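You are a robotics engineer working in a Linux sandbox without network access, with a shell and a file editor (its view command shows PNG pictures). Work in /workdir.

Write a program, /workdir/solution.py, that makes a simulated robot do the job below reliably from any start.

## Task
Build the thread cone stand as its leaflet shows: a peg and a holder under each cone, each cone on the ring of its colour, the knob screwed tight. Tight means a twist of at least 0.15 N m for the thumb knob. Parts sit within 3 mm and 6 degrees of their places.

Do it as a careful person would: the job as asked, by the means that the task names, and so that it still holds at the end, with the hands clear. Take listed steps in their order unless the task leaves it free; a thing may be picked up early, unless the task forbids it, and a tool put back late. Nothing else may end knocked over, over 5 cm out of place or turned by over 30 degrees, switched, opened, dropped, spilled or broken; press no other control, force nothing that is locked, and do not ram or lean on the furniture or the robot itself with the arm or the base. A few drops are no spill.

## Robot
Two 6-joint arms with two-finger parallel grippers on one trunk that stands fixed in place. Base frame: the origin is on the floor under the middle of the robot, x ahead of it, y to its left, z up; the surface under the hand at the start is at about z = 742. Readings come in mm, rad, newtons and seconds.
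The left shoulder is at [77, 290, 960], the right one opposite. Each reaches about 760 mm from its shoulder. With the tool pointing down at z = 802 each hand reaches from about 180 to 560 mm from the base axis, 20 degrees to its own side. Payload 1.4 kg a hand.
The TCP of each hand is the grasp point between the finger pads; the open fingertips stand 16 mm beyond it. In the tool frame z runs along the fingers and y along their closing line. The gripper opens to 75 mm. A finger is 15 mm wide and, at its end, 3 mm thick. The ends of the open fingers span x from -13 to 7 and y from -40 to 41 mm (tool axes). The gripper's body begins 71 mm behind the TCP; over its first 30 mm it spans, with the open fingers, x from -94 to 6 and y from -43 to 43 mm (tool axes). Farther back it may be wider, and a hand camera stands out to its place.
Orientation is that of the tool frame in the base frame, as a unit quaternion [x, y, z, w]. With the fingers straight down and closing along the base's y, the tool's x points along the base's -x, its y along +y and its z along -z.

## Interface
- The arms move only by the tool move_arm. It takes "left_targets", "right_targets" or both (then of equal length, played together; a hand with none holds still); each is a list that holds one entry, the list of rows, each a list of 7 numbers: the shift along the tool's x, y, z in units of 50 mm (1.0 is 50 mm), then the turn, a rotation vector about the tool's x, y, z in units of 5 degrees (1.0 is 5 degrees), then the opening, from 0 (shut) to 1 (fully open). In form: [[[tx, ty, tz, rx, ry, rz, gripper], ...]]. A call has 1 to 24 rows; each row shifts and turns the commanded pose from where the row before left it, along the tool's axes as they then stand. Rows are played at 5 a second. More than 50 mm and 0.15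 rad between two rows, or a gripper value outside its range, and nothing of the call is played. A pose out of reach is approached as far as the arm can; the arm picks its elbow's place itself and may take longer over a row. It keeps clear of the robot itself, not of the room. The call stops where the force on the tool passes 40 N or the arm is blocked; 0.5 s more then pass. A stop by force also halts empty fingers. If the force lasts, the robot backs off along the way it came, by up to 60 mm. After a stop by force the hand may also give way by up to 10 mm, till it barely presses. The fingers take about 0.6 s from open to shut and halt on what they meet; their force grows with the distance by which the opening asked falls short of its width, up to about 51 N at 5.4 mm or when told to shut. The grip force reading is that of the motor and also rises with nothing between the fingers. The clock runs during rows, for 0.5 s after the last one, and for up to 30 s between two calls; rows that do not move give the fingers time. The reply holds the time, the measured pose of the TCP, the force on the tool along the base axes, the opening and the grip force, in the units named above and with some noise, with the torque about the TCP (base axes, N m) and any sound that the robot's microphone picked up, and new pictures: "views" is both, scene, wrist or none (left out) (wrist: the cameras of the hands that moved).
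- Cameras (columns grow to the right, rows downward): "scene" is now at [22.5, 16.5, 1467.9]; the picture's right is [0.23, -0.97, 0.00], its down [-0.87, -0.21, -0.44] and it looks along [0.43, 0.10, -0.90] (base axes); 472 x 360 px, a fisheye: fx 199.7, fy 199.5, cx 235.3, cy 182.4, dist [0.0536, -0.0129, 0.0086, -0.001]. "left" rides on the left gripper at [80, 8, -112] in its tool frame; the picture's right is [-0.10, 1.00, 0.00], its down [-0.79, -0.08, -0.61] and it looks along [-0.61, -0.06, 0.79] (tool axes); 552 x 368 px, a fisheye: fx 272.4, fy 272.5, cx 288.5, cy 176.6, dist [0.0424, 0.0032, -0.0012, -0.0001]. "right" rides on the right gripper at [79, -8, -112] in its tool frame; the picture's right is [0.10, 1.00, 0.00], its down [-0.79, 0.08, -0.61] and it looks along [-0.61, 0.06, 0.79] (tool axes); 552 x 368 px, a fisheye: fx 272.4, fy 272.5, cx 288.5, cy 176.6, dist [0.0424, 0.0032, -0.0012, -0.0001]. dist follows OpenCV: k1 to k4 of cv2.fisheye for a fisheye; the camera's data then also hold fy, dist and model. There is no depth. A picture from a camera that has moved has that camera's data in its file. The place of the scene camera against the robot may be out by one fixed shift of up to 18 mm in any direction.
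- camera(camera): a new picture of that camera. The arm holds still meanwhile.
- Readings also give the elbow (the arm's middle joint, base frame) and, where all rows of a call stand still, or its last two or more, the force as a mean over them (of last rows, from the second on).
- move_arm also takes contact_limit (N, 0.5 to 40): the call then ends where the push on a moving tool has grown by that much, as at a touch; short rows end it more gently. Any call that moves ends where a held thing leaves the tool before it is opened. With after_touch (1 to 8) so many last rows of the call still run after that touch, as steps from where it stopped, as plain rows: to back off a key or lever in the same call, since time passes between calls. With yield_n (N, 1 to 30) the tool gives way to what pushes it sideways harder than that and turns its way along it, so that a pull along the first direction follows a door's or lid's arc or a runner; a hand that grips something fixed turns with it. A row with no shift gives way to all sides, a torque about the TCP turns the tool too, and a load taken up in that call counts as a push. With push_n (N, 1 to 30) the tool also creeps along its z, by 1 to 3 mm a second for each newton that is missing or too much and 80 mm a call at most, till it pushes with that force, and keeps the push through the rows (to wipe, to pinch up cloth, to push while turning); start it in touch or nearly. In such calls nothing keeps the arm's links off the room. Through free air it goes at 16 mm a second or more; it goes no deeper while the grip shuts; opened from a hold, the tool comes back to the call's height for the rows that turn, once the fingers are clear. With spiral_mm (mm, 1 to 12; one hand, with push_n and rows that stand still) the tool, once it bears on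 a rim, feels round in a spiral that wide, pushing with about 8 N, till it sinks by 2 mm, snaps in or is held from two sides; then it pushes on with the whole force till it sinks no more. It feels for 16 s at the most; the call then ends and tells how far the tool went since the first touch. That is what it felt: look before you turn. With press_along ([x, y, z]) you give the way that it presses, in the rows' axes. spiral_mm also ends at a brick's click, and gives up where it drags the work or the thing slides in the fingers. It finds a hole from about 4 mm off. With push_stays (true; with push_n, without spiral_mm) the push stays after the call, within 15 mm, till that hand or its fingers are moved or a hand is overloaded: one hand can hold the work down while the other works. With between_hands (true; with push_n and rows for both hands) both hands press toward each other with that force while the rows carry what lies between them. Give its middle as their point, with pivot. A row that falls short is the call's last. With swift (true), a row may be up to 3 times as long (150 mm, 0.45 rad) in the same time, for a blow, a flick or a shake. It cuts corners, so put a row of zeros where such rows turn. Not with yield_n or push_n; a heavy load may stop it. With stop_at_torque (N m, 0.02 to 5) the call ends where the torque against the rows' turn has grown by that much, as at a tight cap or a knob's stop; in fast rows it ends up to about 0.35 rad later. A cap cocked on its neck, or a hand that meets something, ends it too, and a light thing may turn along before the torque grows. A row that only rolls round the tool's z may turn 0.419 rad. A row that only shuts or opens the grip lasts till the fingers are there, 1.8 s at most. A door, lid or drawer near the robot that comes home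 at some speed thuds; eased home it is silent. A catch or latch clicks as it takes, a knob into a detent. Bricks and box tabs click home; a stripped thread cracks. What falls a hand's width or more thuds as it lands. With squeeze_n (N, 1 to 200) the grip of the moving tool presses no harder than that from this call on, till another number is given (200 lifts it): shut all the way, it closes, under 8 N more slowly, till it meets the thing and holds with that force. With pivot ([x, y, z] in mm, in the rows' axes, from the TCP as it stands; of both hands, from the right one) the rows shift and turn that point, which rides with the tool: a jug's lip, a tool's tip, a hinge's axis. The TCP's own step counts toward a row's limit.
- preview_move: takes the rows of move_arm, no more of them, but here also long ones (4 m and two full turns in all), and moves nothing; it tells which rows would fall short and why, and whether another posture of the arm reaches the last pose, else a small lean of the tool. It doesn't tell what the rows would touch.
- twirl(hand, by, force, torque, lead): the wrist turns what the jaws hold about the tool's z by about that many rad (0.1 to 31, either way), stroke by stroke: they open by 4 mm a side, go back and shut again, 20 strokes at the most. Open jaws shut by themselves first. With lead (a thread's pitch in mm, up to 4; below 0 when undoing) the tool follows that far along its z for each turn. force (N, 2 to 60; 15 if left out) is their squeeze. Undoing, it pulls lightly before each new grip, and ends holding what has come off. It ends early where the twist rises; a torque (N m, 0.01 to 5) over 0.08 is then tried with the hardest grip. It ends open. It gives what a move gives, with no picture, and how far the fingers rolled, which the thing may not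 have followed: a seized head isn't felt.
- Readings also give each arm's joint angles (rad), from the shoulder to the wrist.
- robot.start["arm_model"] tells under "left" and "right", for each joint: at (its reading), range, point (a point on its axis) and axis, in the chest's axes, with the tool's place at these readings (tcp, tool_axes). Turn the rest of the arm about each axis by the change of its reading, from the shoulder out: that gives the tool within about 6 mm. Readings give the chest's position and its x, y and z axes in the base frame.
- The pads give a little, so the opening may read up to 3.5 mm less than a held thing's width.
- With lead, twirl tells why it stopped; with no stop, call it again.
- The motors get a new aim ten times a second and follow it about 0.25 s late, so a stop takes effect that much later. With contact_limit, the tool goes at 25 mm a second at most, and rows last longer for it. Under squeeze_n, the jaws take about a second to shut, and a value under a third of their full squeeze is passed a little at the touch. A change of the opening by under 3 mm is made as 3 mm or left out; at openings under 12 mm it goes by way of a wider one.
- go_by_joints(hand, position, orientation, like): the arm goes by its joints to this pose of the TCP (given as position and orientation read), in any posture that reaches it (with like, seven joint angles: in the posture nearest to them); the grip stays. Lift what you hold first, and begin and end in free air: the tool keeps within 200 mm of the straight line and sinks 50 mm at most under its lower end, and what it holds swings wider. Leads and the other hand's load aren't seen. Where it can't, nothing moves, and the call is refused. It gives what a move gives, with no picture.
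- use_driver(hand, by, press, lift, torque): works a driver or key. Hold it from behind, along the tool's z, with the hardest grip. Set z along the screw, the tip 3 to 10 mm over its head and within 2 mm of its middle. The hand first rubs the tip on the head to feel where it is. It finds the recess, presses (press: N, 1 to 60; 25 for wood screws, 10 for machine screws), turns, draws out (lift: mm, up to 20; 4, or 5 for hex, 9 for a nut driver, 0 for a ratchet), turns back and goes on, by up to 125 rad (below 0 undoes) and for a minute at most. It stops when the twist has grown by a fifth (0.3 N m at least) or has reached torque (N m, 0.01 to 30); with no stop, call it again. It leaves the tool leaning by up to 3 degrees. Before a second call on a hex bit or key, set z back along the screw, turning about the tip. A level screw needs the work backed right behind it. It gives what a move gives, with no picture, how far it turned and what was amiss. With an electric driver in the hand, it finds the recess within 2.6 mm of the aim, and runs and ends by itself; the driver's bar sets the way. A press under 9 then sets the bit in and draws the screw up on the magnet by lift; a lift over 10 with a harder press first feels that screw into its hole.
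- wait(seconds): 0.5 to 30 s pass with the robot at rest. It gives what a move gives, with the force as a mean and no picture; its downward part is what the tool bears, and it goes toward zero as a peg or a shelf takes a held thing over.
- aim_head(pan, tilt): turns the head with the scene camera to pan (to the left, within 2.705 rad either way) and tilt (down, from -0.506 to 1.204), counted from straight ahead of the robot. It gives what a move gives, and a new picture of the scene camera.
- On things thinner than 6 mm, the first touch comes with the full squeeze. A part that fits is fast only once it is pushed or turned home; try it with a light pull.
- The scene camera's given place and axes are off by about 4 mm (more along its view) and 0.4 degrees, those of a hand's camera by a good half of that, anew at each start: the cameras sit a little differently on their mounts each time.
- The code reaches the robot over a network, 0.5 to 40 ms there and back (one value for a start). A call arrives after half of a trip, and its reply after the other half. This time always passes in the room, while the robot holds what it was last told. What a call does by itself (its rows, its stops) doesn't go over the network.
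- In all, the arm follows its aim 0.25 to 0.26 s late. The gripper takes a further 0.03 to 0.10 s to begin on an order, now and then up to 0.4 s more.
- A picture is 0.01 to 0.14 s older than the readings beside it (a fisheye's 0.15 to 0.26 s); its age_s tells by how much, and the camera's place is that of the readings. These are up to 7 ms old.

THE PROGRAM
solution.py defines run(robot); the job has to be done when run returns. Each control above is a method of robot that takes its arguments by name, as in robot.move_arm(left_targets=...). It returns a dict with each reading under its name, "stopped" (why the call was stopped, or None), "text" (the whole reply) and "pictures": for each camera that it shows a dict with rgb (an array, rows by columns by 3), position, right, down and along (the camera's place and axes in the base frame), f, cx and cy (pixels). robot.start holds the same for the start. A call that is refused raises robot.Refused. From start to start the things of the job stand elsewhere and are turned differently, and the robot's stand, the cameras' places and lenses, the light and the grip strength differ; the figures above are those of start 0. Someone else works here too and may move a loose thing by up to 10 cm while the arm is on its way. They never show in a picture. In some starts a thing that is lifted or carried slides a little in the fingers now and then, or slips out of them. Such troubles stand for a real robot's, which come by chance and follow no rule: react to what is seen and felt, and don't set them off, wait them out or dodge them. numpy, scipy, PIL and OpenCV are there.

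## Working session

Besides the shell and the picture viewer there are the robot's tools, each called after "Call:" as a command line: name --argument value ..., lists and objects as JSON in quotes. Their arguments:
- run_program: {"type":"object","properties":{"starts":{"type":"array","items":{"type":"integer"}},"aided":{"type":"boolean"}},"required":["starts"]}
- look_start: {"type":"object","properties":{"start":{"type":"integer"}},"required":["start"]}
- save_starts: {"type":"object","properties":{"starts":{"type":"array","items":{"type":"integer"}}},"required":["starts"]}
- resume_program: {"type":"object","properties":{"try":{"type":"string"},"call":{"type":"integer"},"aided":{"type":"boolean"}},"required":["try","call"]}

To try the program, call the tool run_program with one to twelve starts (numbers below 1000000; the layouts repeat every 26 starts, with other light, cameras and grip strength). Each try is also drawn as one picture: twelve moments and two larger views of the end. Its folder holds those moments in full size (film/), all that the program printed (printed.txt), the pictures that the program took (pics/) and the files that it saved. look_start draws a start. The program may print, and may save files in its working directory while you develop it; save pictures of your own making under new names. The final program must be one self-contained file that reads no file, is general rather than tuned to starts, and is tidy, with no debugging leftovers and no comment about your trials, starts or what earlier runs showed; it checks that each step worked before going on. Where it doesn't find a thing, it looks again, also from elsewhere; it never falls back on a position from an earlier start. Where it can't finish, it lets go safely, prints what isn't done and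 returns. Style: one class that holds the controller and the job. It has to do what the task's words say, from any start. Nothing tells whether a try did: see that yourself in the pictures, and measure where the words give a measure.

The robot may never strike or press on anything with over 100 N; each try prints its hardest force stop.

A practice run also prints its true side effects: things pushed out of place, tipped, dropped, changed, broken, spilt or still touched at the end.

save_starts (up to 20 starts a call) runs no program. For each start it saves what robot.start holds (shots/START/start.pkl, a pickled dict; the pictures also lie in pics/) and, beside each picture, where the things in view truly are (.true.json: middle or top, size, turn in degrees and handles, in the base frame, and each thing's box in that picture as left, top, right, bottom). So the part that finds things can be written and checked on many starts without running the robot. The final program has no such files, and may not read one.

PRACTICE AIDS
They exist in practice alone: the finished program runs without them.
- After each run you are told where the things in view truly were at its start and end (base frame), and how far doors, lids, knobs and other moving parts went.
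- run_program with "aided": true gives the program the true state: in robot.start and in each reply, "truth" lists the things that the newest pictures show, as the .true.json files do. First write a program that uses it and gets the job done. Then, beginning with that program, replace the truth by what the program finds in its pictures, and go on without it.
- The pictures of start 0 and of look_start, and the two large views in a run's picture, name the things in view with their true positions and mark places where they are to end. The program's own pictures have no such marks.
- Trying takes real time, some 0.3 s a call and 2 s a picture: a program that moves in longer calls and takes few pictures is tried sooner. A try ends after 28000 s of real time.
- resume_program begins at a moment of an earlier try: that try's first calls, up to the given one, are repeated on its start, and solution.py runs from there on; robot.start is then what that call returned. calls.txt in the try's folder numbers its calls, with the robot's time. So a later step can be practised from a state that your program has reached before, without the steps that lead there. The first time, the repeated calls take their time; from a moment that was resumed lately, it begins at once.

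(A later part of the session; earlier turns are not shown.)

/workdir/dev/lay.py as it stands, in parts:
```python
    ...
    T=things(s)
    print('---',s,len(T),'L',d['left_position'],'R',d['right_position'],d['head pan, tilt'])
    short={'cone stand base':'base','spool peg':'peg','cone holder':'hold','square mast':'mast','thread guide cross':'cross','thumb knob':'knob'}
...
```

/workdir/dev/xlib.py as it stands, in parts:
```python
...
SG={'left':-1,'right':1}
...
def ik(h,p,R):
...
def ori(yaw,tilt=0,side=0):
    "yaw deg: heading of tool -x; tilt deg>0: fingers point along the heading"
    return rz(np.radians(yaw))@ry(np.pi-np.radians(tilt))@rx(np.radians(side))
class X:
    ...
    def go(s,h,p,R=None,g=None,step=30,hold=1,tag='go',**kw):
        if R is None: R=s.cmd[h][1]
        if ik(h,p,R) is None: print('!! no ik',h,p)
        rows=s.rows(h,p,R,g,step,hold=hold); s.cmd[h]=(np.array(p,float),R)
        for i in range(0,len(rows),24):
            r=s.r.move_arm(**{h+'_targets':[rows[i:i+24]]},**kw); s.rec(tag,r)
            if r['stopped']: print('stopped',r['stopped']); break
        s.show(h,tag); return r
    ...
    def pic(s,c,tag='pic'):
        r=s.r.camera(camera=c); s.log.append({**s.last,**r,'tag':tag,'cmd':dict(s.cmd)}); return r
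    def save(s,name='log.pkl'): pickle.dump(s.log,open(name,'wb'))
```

View /workdir/v/a.png

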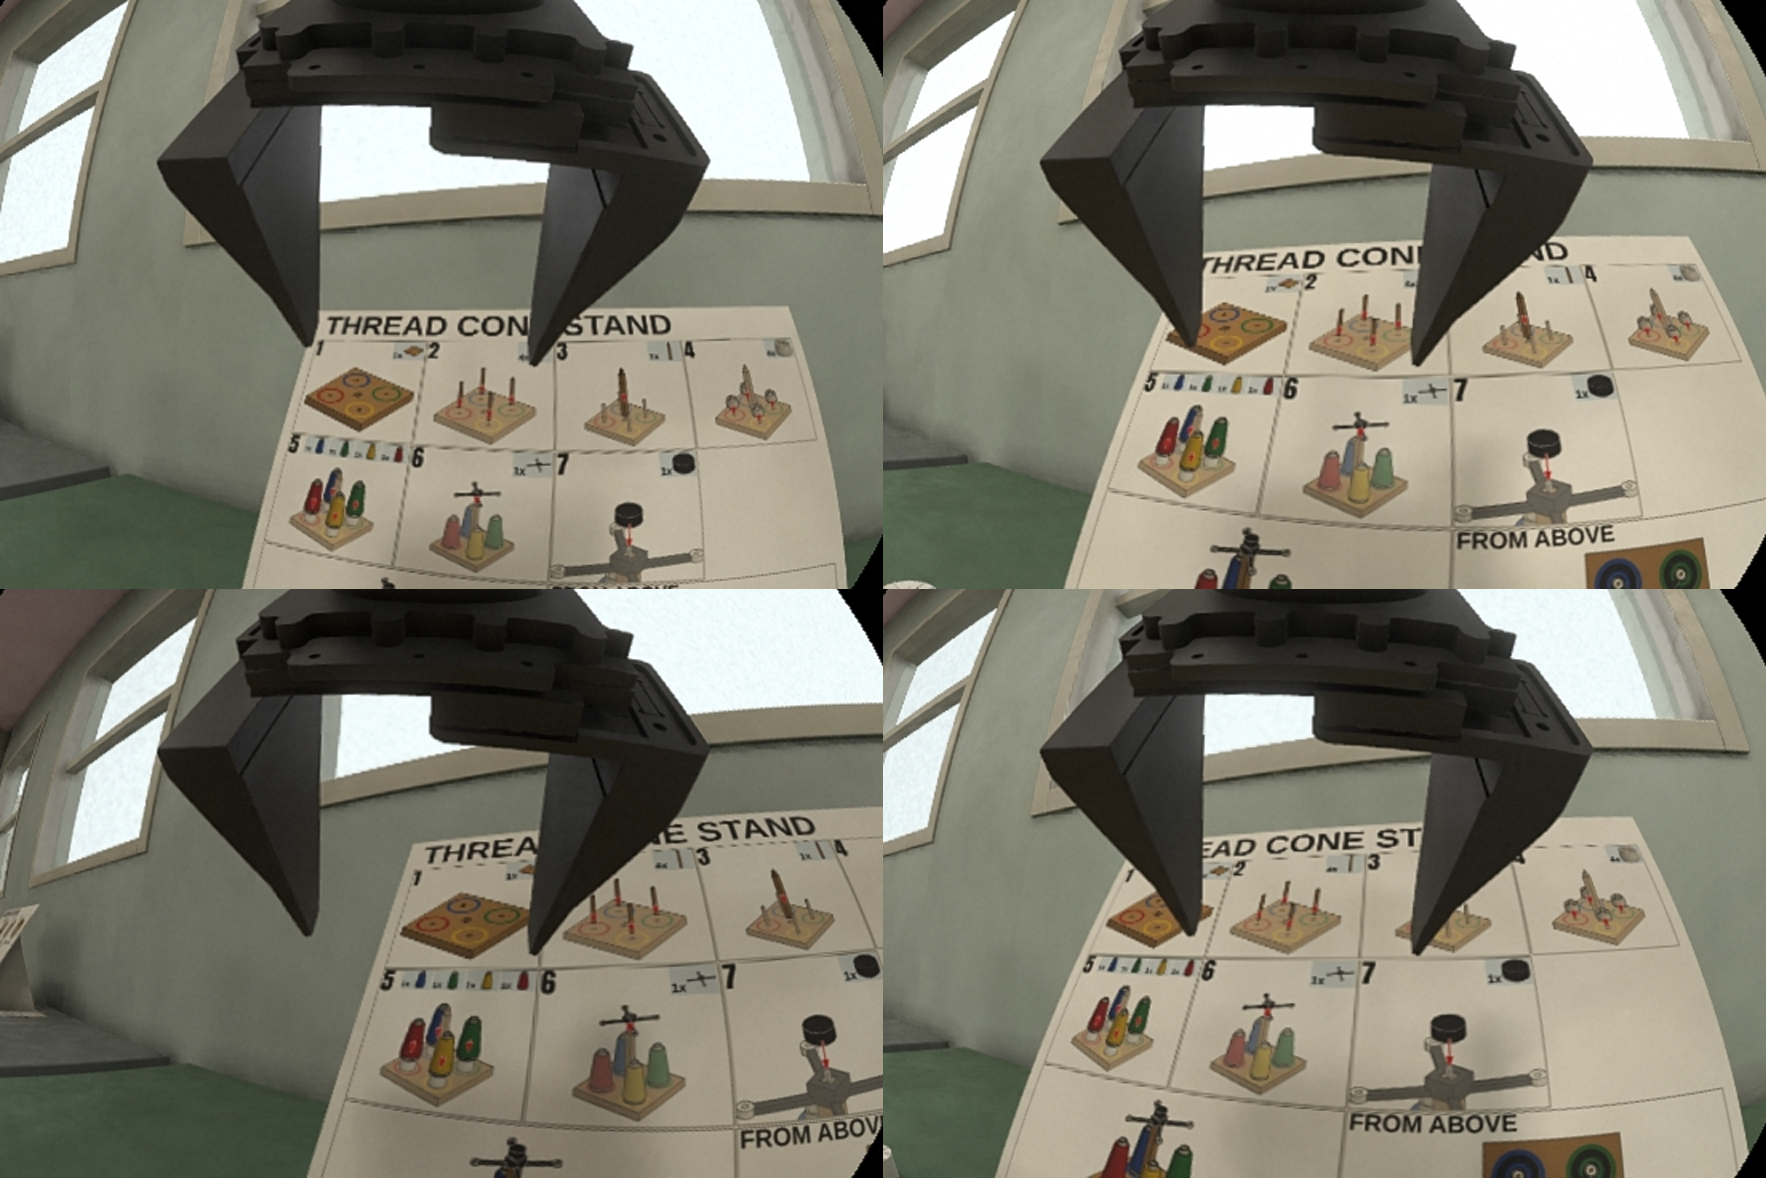

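View /workdir/v/b.png

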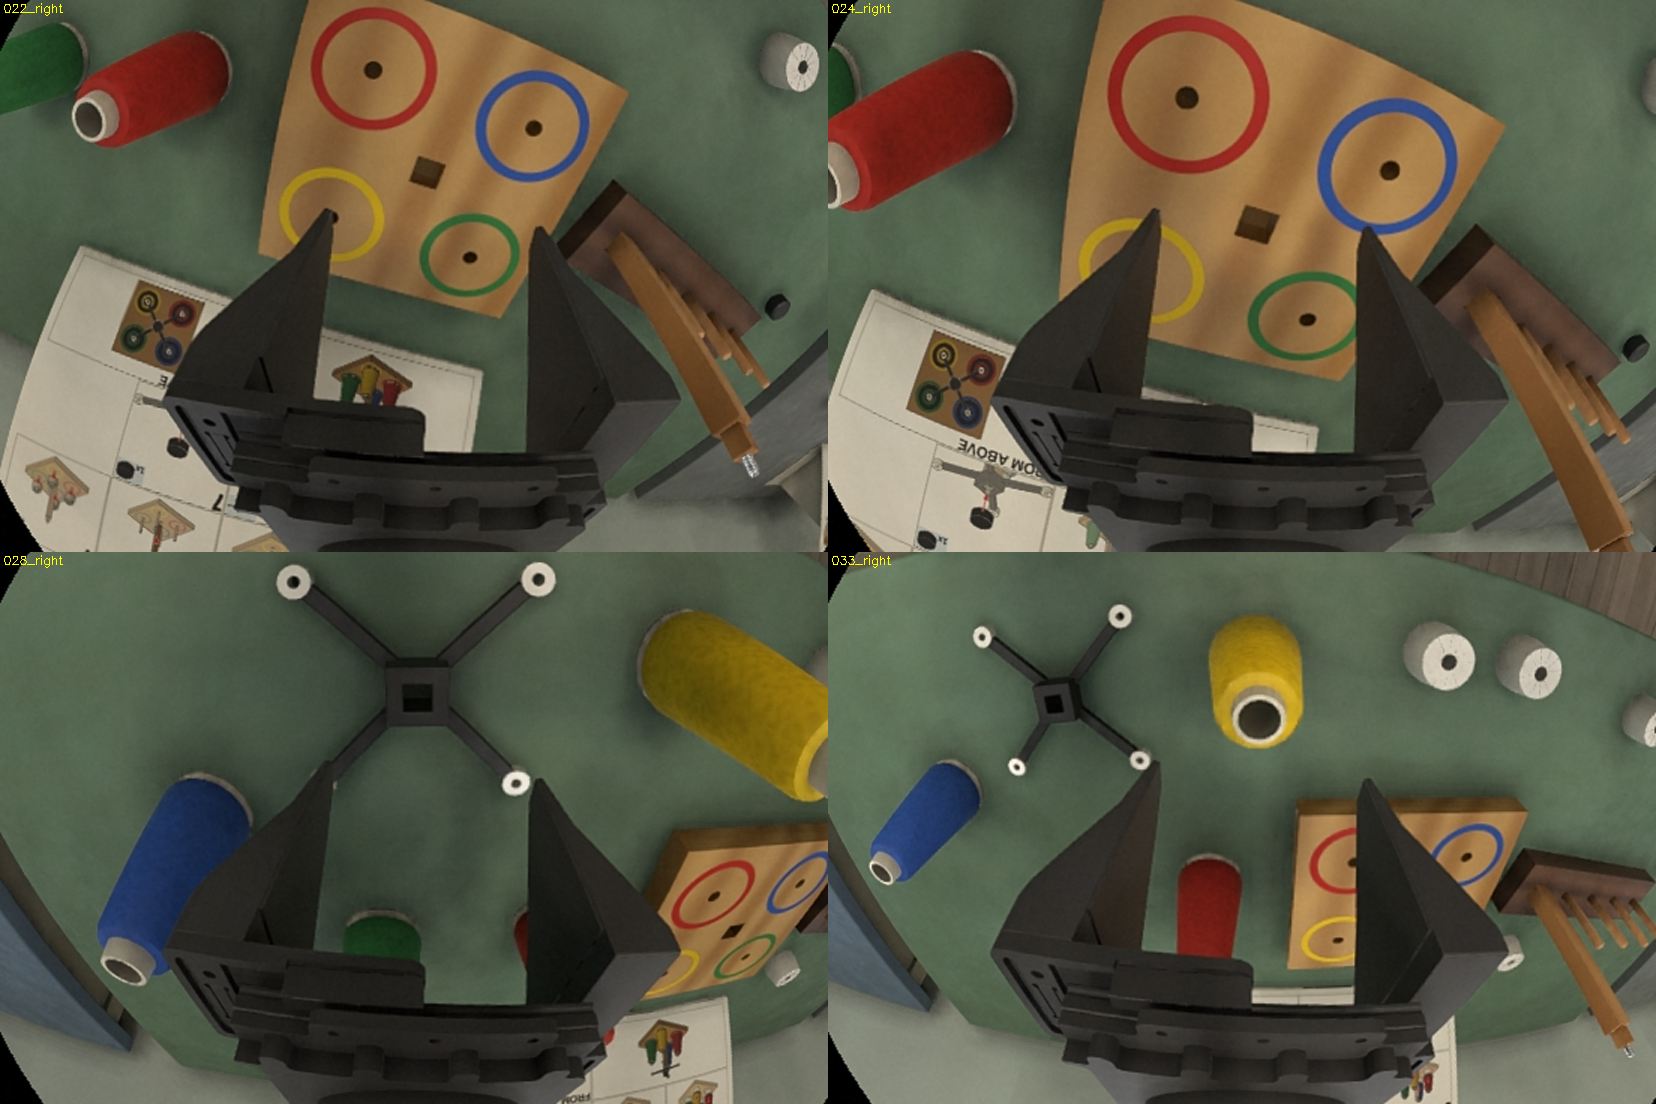

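View /workdir/v/c.png

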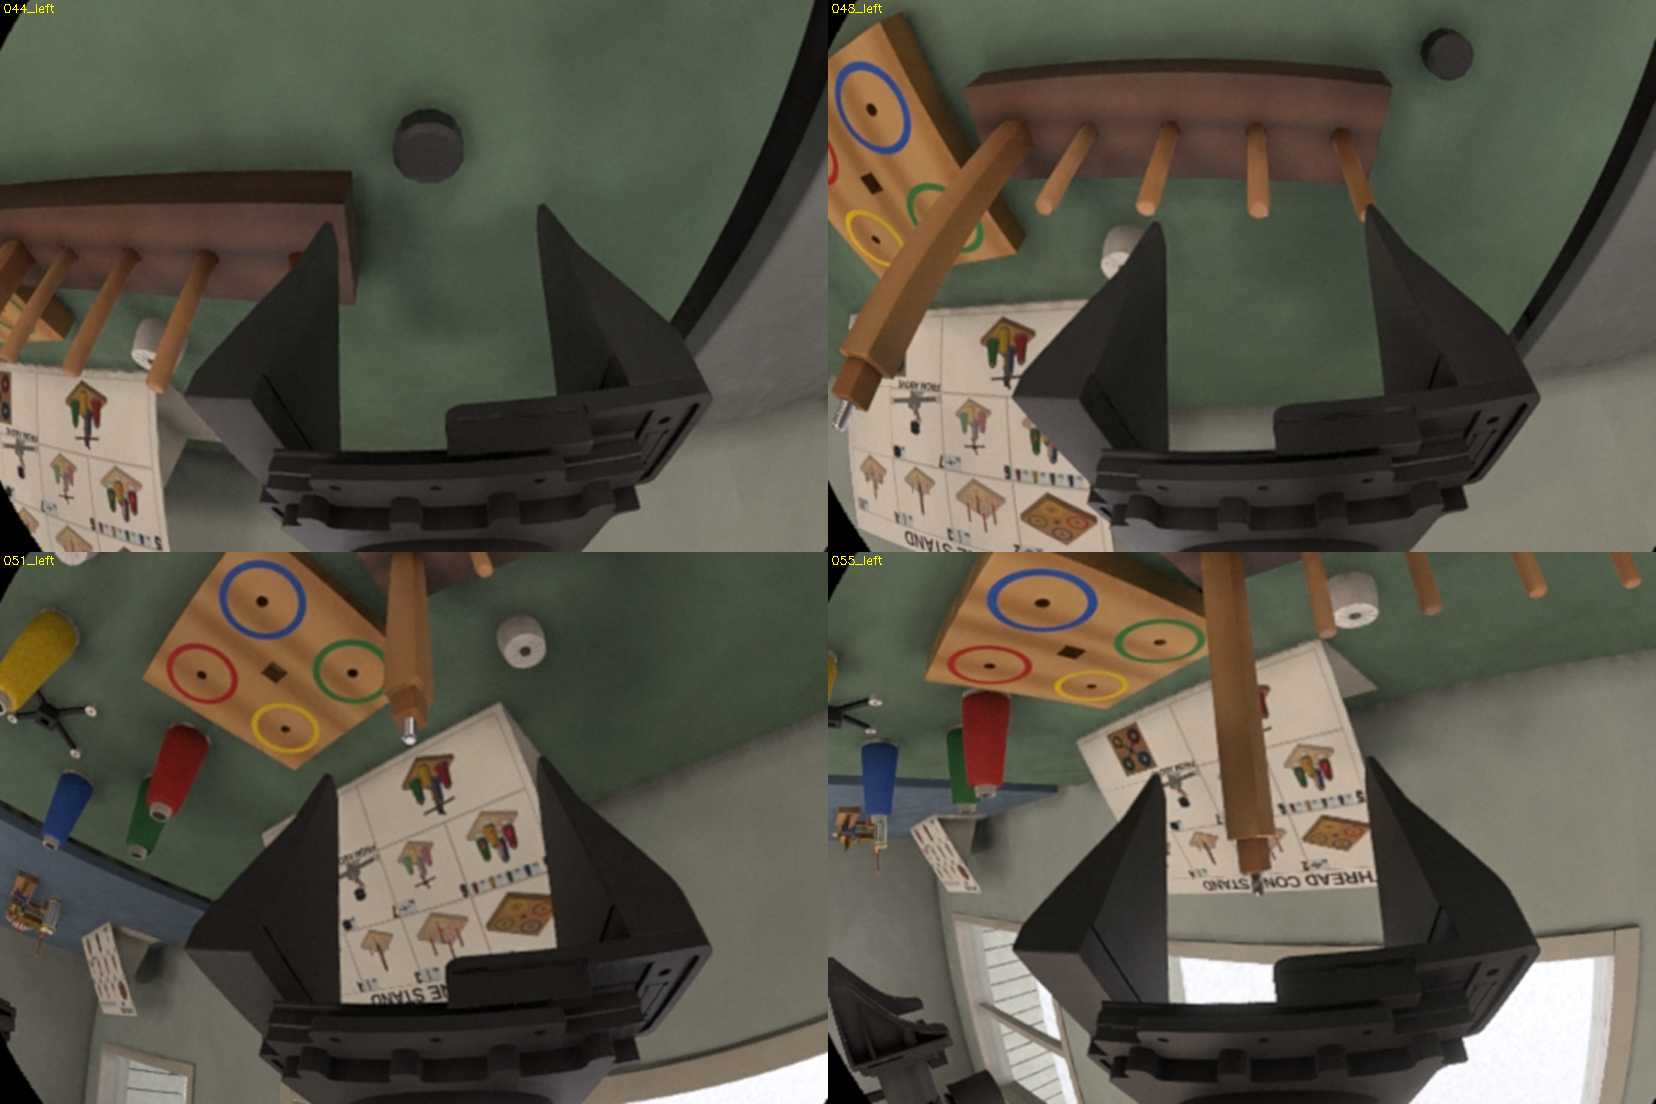

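```bash
cd /workdir; cat > dev/t.py <<'E'
exec(open('/workdir/dev/xlib.py').read())
for p,o in [([300,150,1080],(-60,70)),([280,120,1080],(-70,65)),([260,120,1100],(-80,65))]:
    R=ori(*o); print(ik('left',p,R), p+R@[80,8,-112], R@[-0.35,0,0.94])
for y in (-90,-45,0,45,90,110,135): print(y,ik('right',[350,-80,1000],ori(y)))
E
python3 dev/t.py
cat > dev/x2.py <<'E'
def run(robot):
    x=X(robot)
    try:
        x.go('left',[280,250,1080],ori(-30,30))
        x.go('left',[280,120,1100],ori(-70,65))
        h='right'
        for y in (20,65,110,140,-25,-70):
            R=ori(y); p=np.array([340,-130,1000])+R@[30,0,0]
            x.go(h,p,R); x.pic('left')
        R=ori(20); x.go(h,np.array([340,-130,1000])+R@[30,0,0],R,g=0.0,hold=5); x.pic('left'); x.pic('right')
        R=ori(110); x.go(h,np.array([340,-130,1000])+R@[30,0,0],R,g=0.0,hold=5); x.pic('left')
        x.go(h,[340,-80,1080],ori(80,70),g=1.0,hold=5); x.pic('left')
        x.go(h,[340,-80,1080],ori(80,40),g=1.0,hold=5); x.pic('left')
        for g in (0.14,0.25,0.4,0.57):
            x.go(h,[340,-80,1080],ori(80,40),g=g,hold=5); x.pic('right')
    finally:
        x.save()
E
cat dev/xlib.py dev/x2.py > solution.py
```

```text
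[ 0.16 -0.65  0.    2.28  0.46  0.76 -0.4 ] [ 240.62  268.84 1043.13] [ 0.5  -0.87  0.01]
[ 0.31 -0.57  0.    2.17  0.62  0.77 -0.5 ] [ 241.24  249.89 1054.83] [ 0.34 -0.94 -0.08]
[ 0.27 -0.51  0.    2.02  0.88  0.62 -0.72] [ 244.38  254.65 1074.83] [ 0.17 -0.98 -0.08]
-90 None
-45 [0.53 0.4  0.   1.26 1.48 1.57 1.32]
0 None
45 None
90 [ 0.74  0.49  0.    1.13  1.52  1.57 -0.83]
110 [ 0.76  0.43  0.    1.22  1.49  1.57 -1.16]
135 [ 0.77  0.35  0.    1.33  1.46  1.57 -1.59]
```

Call:
run_program --starts '[1]'

```text
start 1: the program ran to its end; ended at 44 s after 32 calls; force stops 0; side effects: none; picture: runs/005_start1/film.png
truly, at the start (base frame, mm): cone stand base middle [493.0, -108.0, 750.0], turned 0.0 degrees; spool peg middle [536.0, 248.0, 791.0], turned -102.0 degrees; cone holder middle [301.0, 113.0, 751.0], turned -100.0 degrees; red thread cone middle [478.0, -281.0, 794.0], turned 29.0 degrees; spool peg middle [526.0, 199.0, 791.0], turned -102.0 degrees; cone holder middle [274.0, -45.0, 751.0], turned -104.0 degrees; yellow thread cone middle [283.0, -241.0, 794.0], turned 38.0 degrees; spool peg middle [515.0, 150.0, 791.0], turned -102.0 degrees; cone holder middle [275.0, -119.0, 751.0], turned -177.0 degrees; green thread cone middle [489.0, -406.0, 794.0], turned -101.0 degrees; spool peg middle [505.0, 101.0, 791.0], turned -102.0 degrees; cone holder middle [623.0, 80.0, 751.0], turned 85.0 degrees; blue thread cone middle [376.0, -504.0, 794.0], turned -40.0 degrees; square mast middle [495.0, 52.0, 849.0], turned -102.0 degrees; thread guide cross middle [305.0, -378.0, 746.0], turned -180.0 degrees; thumb knob middle [494.0, 318.0, 747.0], turned 69.0 degrees
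truly, at the end (base frame, mm): cone stand base middle [493.0, -108.0, 750.0], turned 0.0 degrees; spool peg middle [536.0, 248.0, 791.0], turned -102.0 degrees; cone holder middle [301.0, 113.0, 751.0], turned -100.0 degrees; red thread cone middle [478.0, -281.0, 794.0], turned 29.0 degrees; spool peg middle [526.0, 199.0, 791.0], turned -102.0 degrees; cone holder middle [274.0, -45.0, 751.0], turned -104.0 degrees; yellow thread cone middle [283.0, -241.0, 794.0], turned 38.0 degrees; spool peg middle [515.0, 150.0, 791.0], turned -102.0 degrees; cone holder middle [275.0, -119.0, 751.0], turned -177.0 degrees; green thread cone middle [489.0, -406.0, 794.0], turned -101.0 degrees; spool peg middle [505.0, 101.0, 791.0], turned -102.0 degrees; cone holder middle [623.0, 80.0, 751.0], turned 85.0 degrees; blue thread cone middle [376.0, -504.0, 794.0], turned -40.0 degrees; square mast middle [495.0, 52.0, 849.0], turned -102.0 degrees; thread guide cross middle [305.0, -378.0, 746.0], turned -180.0 degrees; thumb knob middle [494.0, 318.0, 747.0], turned 69.0 degrees
go left t 2.1 cmd [ 280.  250. 1080.] err [ 0.1 -0.4 -0.6] rot [0.17 0.33 0.14] F [-0.1, 1.3, -1.7] gap 74.9
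go left t 4.5 cmd [ 280.  120. 1100.] err [0.6 1.  1.3] rot [ 0.05 -0.05  0.21] F [0.8, 0.0, 0.9] gap 74.9
go right t 6.4 cmd [ 311.81 -140.26 1000.  ] err [ 1.79 -0.84 -0.2 ] rot [ 0.29 -0.3  -0.08] F [-0.9, -1.4, -1.0] gap 74.9
go right t 8.6 cmd [ 327.32 -157.19 1000.  ] err [ 0.88 -0.31 -1.1 ] rot [-0.18  0.29 -0.48] F [0.8, 0.0, 0.3] gap 74.9
go right t 10.8 cmd [ 350.26 -158.19 1000.  ] err [ 0.54 -0.11 -0.1 ] rot [-0.06  0.32 -0.37] F [0.7, 0.6, 0.3] gap 74.9
go right t 12.6 cmd [ 362.98 -149.28 1000.  ] err [ 0.62  0.68 -1.  ] rot [-0.32  0.12 -0.24] F [0.3, 0.7, 0.1] gap 74.9
go right t 18.7 cmd [ 312.81 -117.32 1000.  ] err [ 0.29  0.12 -0.7 ] rot [-0.29  0.3   0.29] F [0.9, 1.1, 0.3] gap 74.9
go right t 20.9 cmd [ 329.74 -101.81 1000.  ] err [ 0.46  0.61 -1.7 ] rot [-0.09  0.07  0.11] F [-3.5, -2.0, -2.2] gap 74.9
go right t 25.3 cmd [ 311.81 -140.26 1000.  ] err [ 0.89 -0.04 -1.3 ] rot [-0.13  0.09 -0.55] F [0.7, -0.1, -0.7] gap 0.0
go right t 29.7 cmd [ 350.26 -158.19 1000.  ] err [-0.16 -0.71 -0.5 ] rot [-0.28  0.2  -0.3 ] F [-0.1, 0.1, -0.5] gap 0.0
go right t 33.5 cmd [ 340.  -80. 1080.] err [ 2.9  0.3 -1.4] rot [-0.3  -0.08 -0.18] F [1.7, -0.4, 0.6] gap 74.9
go right t 36.0 cmd [ 340.  -80. 1080.] err [ 0.1 -0.3 -0.6] rot [ 0.17  0.06 -0.15] F [-0.6, -0.7, -0.9] gap 74.9
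go right t 38.2 cmd [ 340.  -80. 1080.] err [ 1.   0.1 -0.6] rot [ 0.18 -0.07 -0.29] F [0.5, -0.3, 0.0] gap 10.8
go right t 40.2 cmd [ 340.  -80. 1080.] err [ 0.9 -0.4 -1.1] rot [-0.15 -0.07 -0.22] F [-0.6, -1.0, -0.8] gap 18.7
go right t 42.2 cmd [ 340.  -80. 1080.] err [ 0.7  0.1 -0.9] rot [-0.07  0.   -0.19] F [0.5, -0.5, -0.3] gap 29.9
go right t 44.2 cmd [ 340.  -80. 1080.] err [ 0.8  0.  -0.9] rot [ 0.03 -0.06 -0.3 ] F [-0.3, 0.7, 0.7] gap 42.8
```

```bash
cd /workdir; cat > dev/t.py <<'E'
exec(open('/workdir/dev/xlib.py').read())
import cv2
L=pickle.load(open('/workdir/runs/005_start1/log.pkl','rb'))
def proj(c,P):
    d=(np.atleast_2d(P)-c['position'])@np.array([c['right'],c['down'],c['along']]).T
    r=np.hypot(d[:,0],d[:,1]); t=np.arctan2(r,d[:,2]); k=c['dist']; td=t*(1+k[0]*t**2+k[1]*t**4+k[2]*t**6+k[3]*t**8)
    return np.c_[c['cx']+c['f']*td*d[:,0]/r,c['cy']+c['fy']*td*d[:,1]/r]
ims=[]
for e in L:
    if e['tag']=='pic' and 'left' in e['pictures']:
        c=e['pictures']['left']; im=(255*(c['rgb'][::-1,::-1,::-1]/255.)**0.6).astype(np.uint8)
        ims.append(cv2.resize(im[130:368,120:430],None,fx=2,fy=2,interpolation=cv2.INTER_CUBIC))
ims+= [ims[0]*0]*2
cv2.imwrite('/workdir/v/a.png',np.vstack([np.hstack(ims[i:i+3]) for i in (0,3,6)]))
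E
python3 dev/t.py
```

```text
(no output)
```

View /workdir/v/a.png

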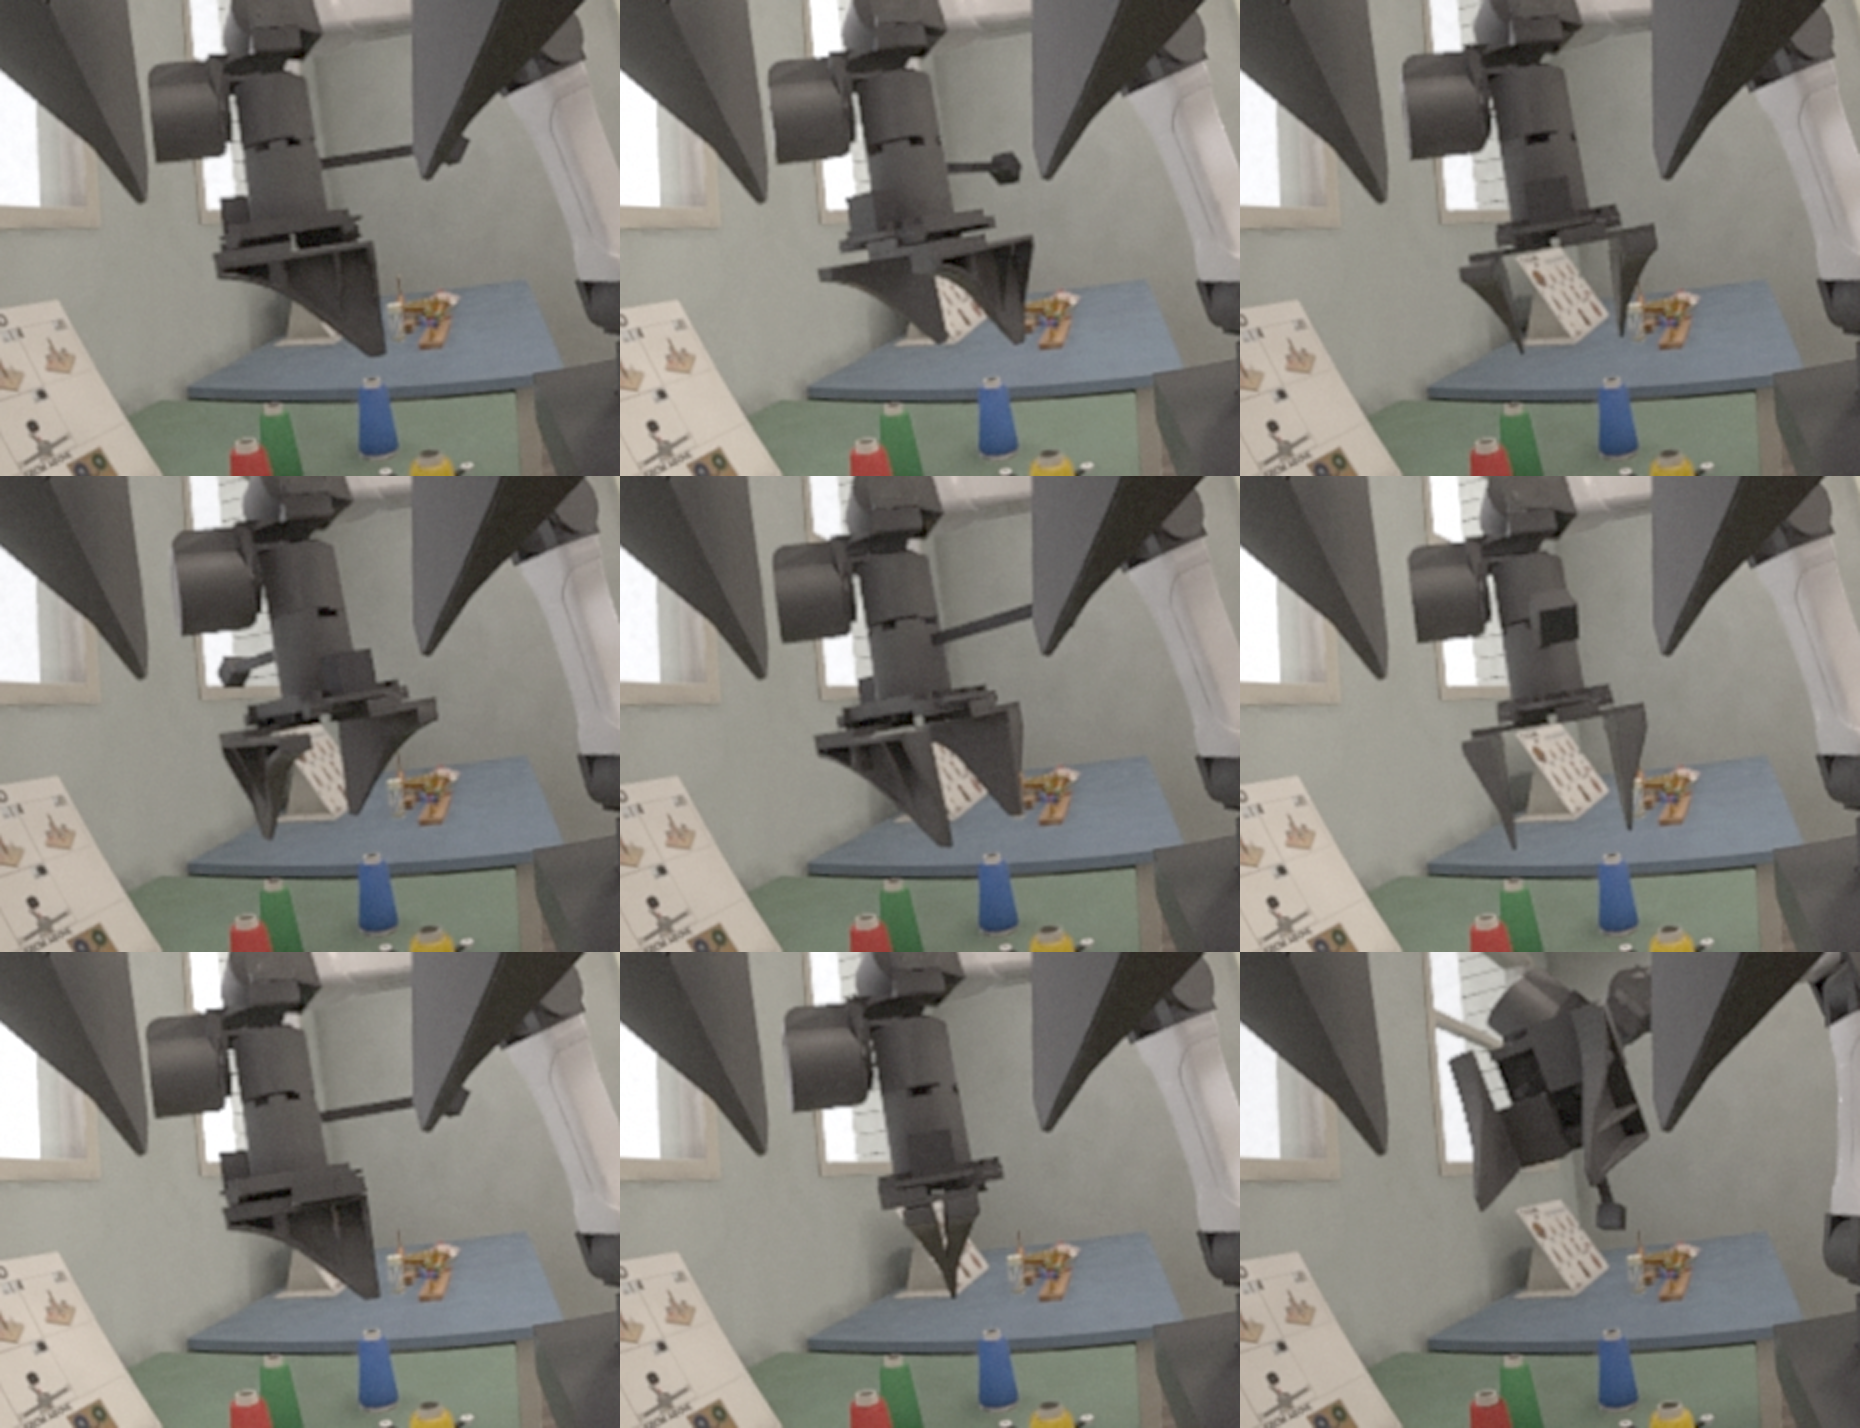

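```bash
cd /workdir; cat > dev/t.py <<'E'
exec(open('/workdir/dev/xlib.py').read())
import cv2
L=pickle.load(open('/workdir/runs/005_start1/log.pkl','rb'))
def proj(c,P):
    d=(np.atleast_2d(P)-c['position'])@np.array([c['right'],c['down'],c['along']]).T
    r=np.hypot(d[:,0],d[:,1]); t=np.arctan2(r,d[:,2]); k=c['dist']; td=t*(1+k[0]*t**2+k[1]*t**4+k[2]*t**6+k[3]*t**8)
    return np.c_[c['cx']+c['f']*td*d[:,0]/r,c['cy']+c['fy']*td*d[:,1]/r]
E=[e for e in L if e['tag']=='pic' and 'left' in e['pictures']]
out=[]
for k,ax,off in ((6,0,0),(5,1,0),(2,1,-60)):
    e=E[k];c=e['pictures']['left']; p=np.array(e['right_position']); R=Rot.from_quat(e['right_orientation']).as_matrix()
    S=3; u,v=np.meshgrid(np.arange(-170,110,1/S) if ax==0 else np.arange(-90,90,1/S),np.arange(-260,50,1/S))
    P=np.zeros(u.shape+(3,)); P[...,ax]=u; P[...,2]=v; P[...,1-ax]=off
    q=proj(c,P.reshape(-1,3)@R.T+p).reshape(u.shape+(2,)).astype(np.float32)
    im=cv2.remap((255*(c['rgb'][...,::-1]/255.)**0.55).astype(np.uint8),q[...,0],q[...,1],cv2.INTER_CUBIC)
    for g in range(-260,110,20):
        X=int((g-u[0,0])*S);Y=int((g-v[0,0])*S)
        ov=im.copy(); cv2.line(ov,(X,0),(X,2000),(0,255,255),1); cv2.line(ov,(0,Y),(2000,Y),(0,255,255),1); im=cv2.addWeighted(ov,.3,im,.7,0)
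        cv2.putText(im,str(g),(X,925),0,.4,(0,0,255)); cv2.putText(im,str(g),(0,Y),0,.4,(0,0,255))
    out.append(im)
cv2.imwrite('/workdir/v/a.png',np.hstack(out))
E
python3 dev/t.py
```

```text
(no output)
```

View /workdir/v/a.png

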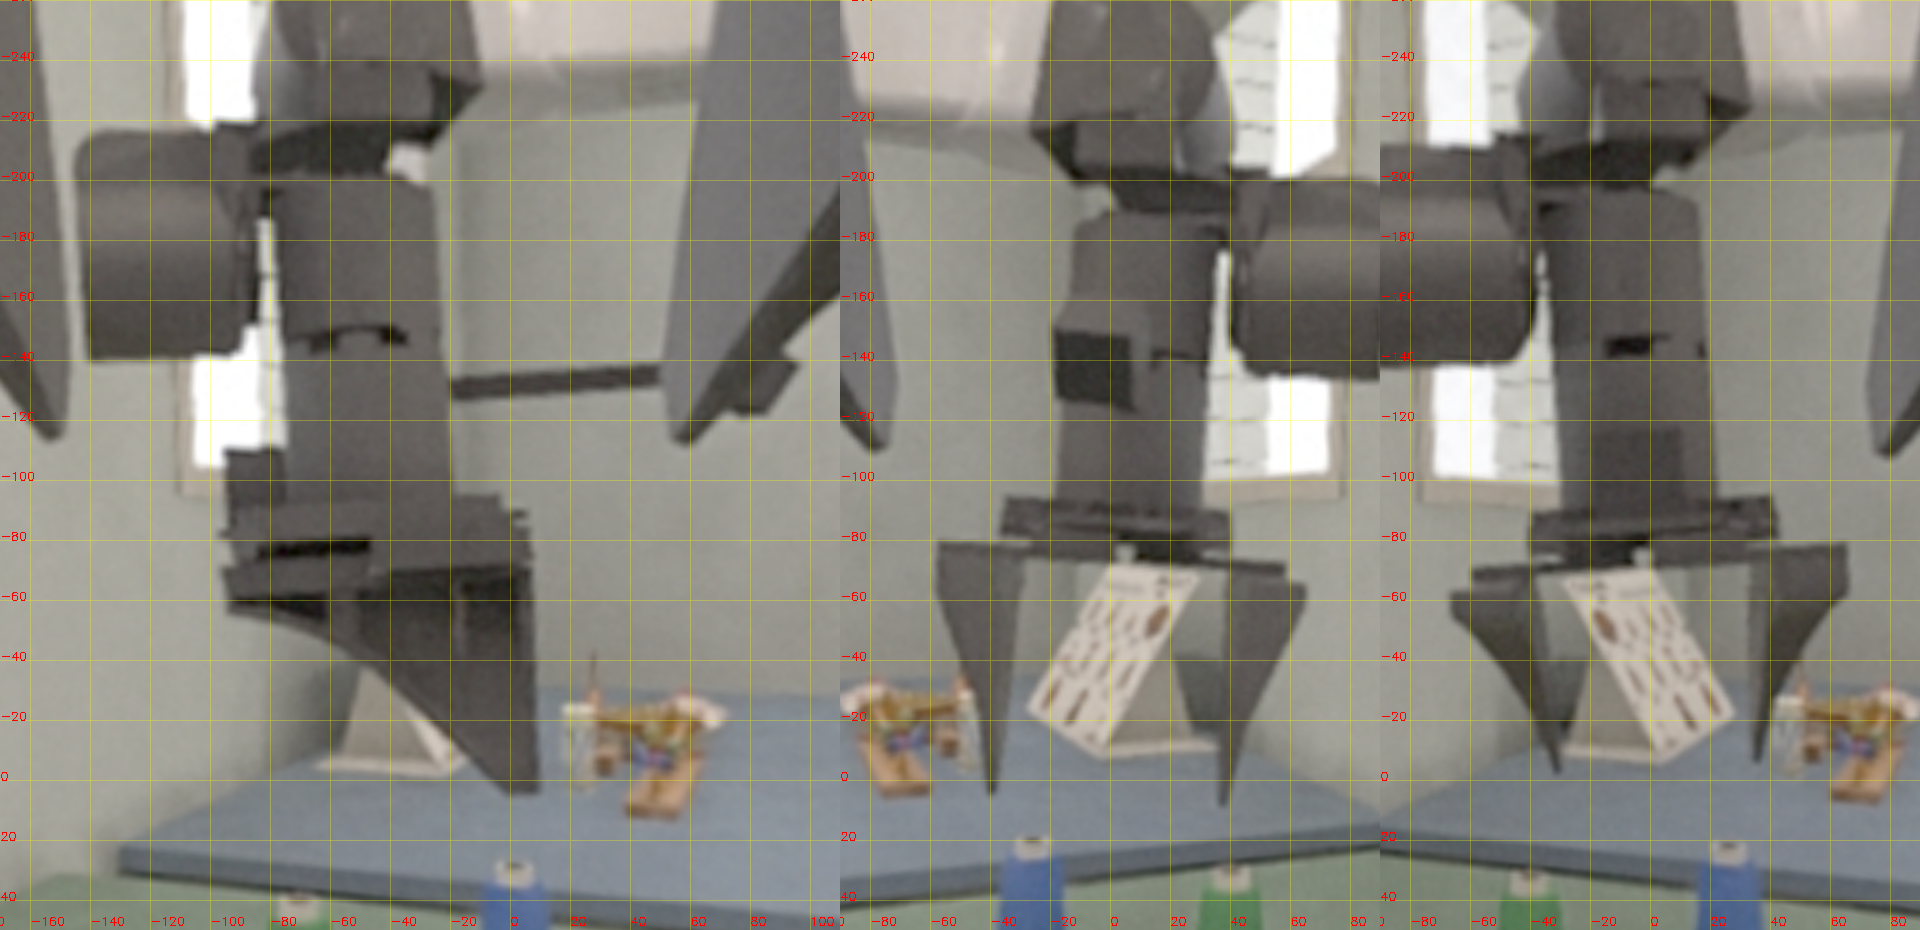

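```bash
cd /workdir; cat > dev/x3.py <<'E'
def run(robot):
    x=X(robot)
    T={t['name']:t for t in robot.start['truth']}
    B=np.array(T['cone stand base']['centre'])+[0,0,13]; M=np.array(T['square mast']['centre'])
    rng=np.random.default_rng(0)
    try:
        for h in ('right','left'):
            s=SG[h]
            x.go(h,[300,-s*300,1030],ori(0))
        for h in ('right','left'):
            s=SG[h]; az=np.degrees(np.arctan2(B[1]+s*300,B[0]-60))
            poses=[]
            while len(poses)<22:
                yaw=az+rng.uniform(-110,110); tilt=rng.uniform(-15,45)
                R=ori(yaw,tilt); d=rng.uniform(30,150)
                p=B+[*rng.uniform(-50,50,2),0]-R[:,2]*d*1.2
                if p[2]<B[2]+25: continue
                q=ik(h,p,R)
                if q is None or q[3]<0.5 or abs(q[6])>1.95 or q[4]>1.48: continue
                pts=np.array([[0,0,16],[87,0,-121],[-94,60,-50],[-94,-60,-50],[6,60,-50],[6,-60,-50],[-44,0,-160]])@R.T+p
                bad=False
                for t in robot.start['truth']:
                    if t['name']=='cone stand base': continue
                    dd=np.hypot(*(pts[:,:2]-t['centre'][:2]).T)
                    if np.any((dd<85)&(pts[:,2]<t['foot_top_z'][1]+25)): bad=True
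                if bad: continue
                poses.append((q[6],p,R))
            poses.sort(key=lambda a:a[0])
            x.go(h,[B[0]-60,B[1]-s*40,1000],ori(az,15))
            for _,p,R in poses:
                x.go(h,p,R,step=20); x.pic(h)
            x.go(h,[B[0]-60,B[1]-s*40,1000],ori(az,15))
            x.go(h,[300,-s*300,1030],ori(0))
    finally:
        x.save()
E
cat dev/xlib.py dev/x3.py > solution.py
```

```text
(no output)
```

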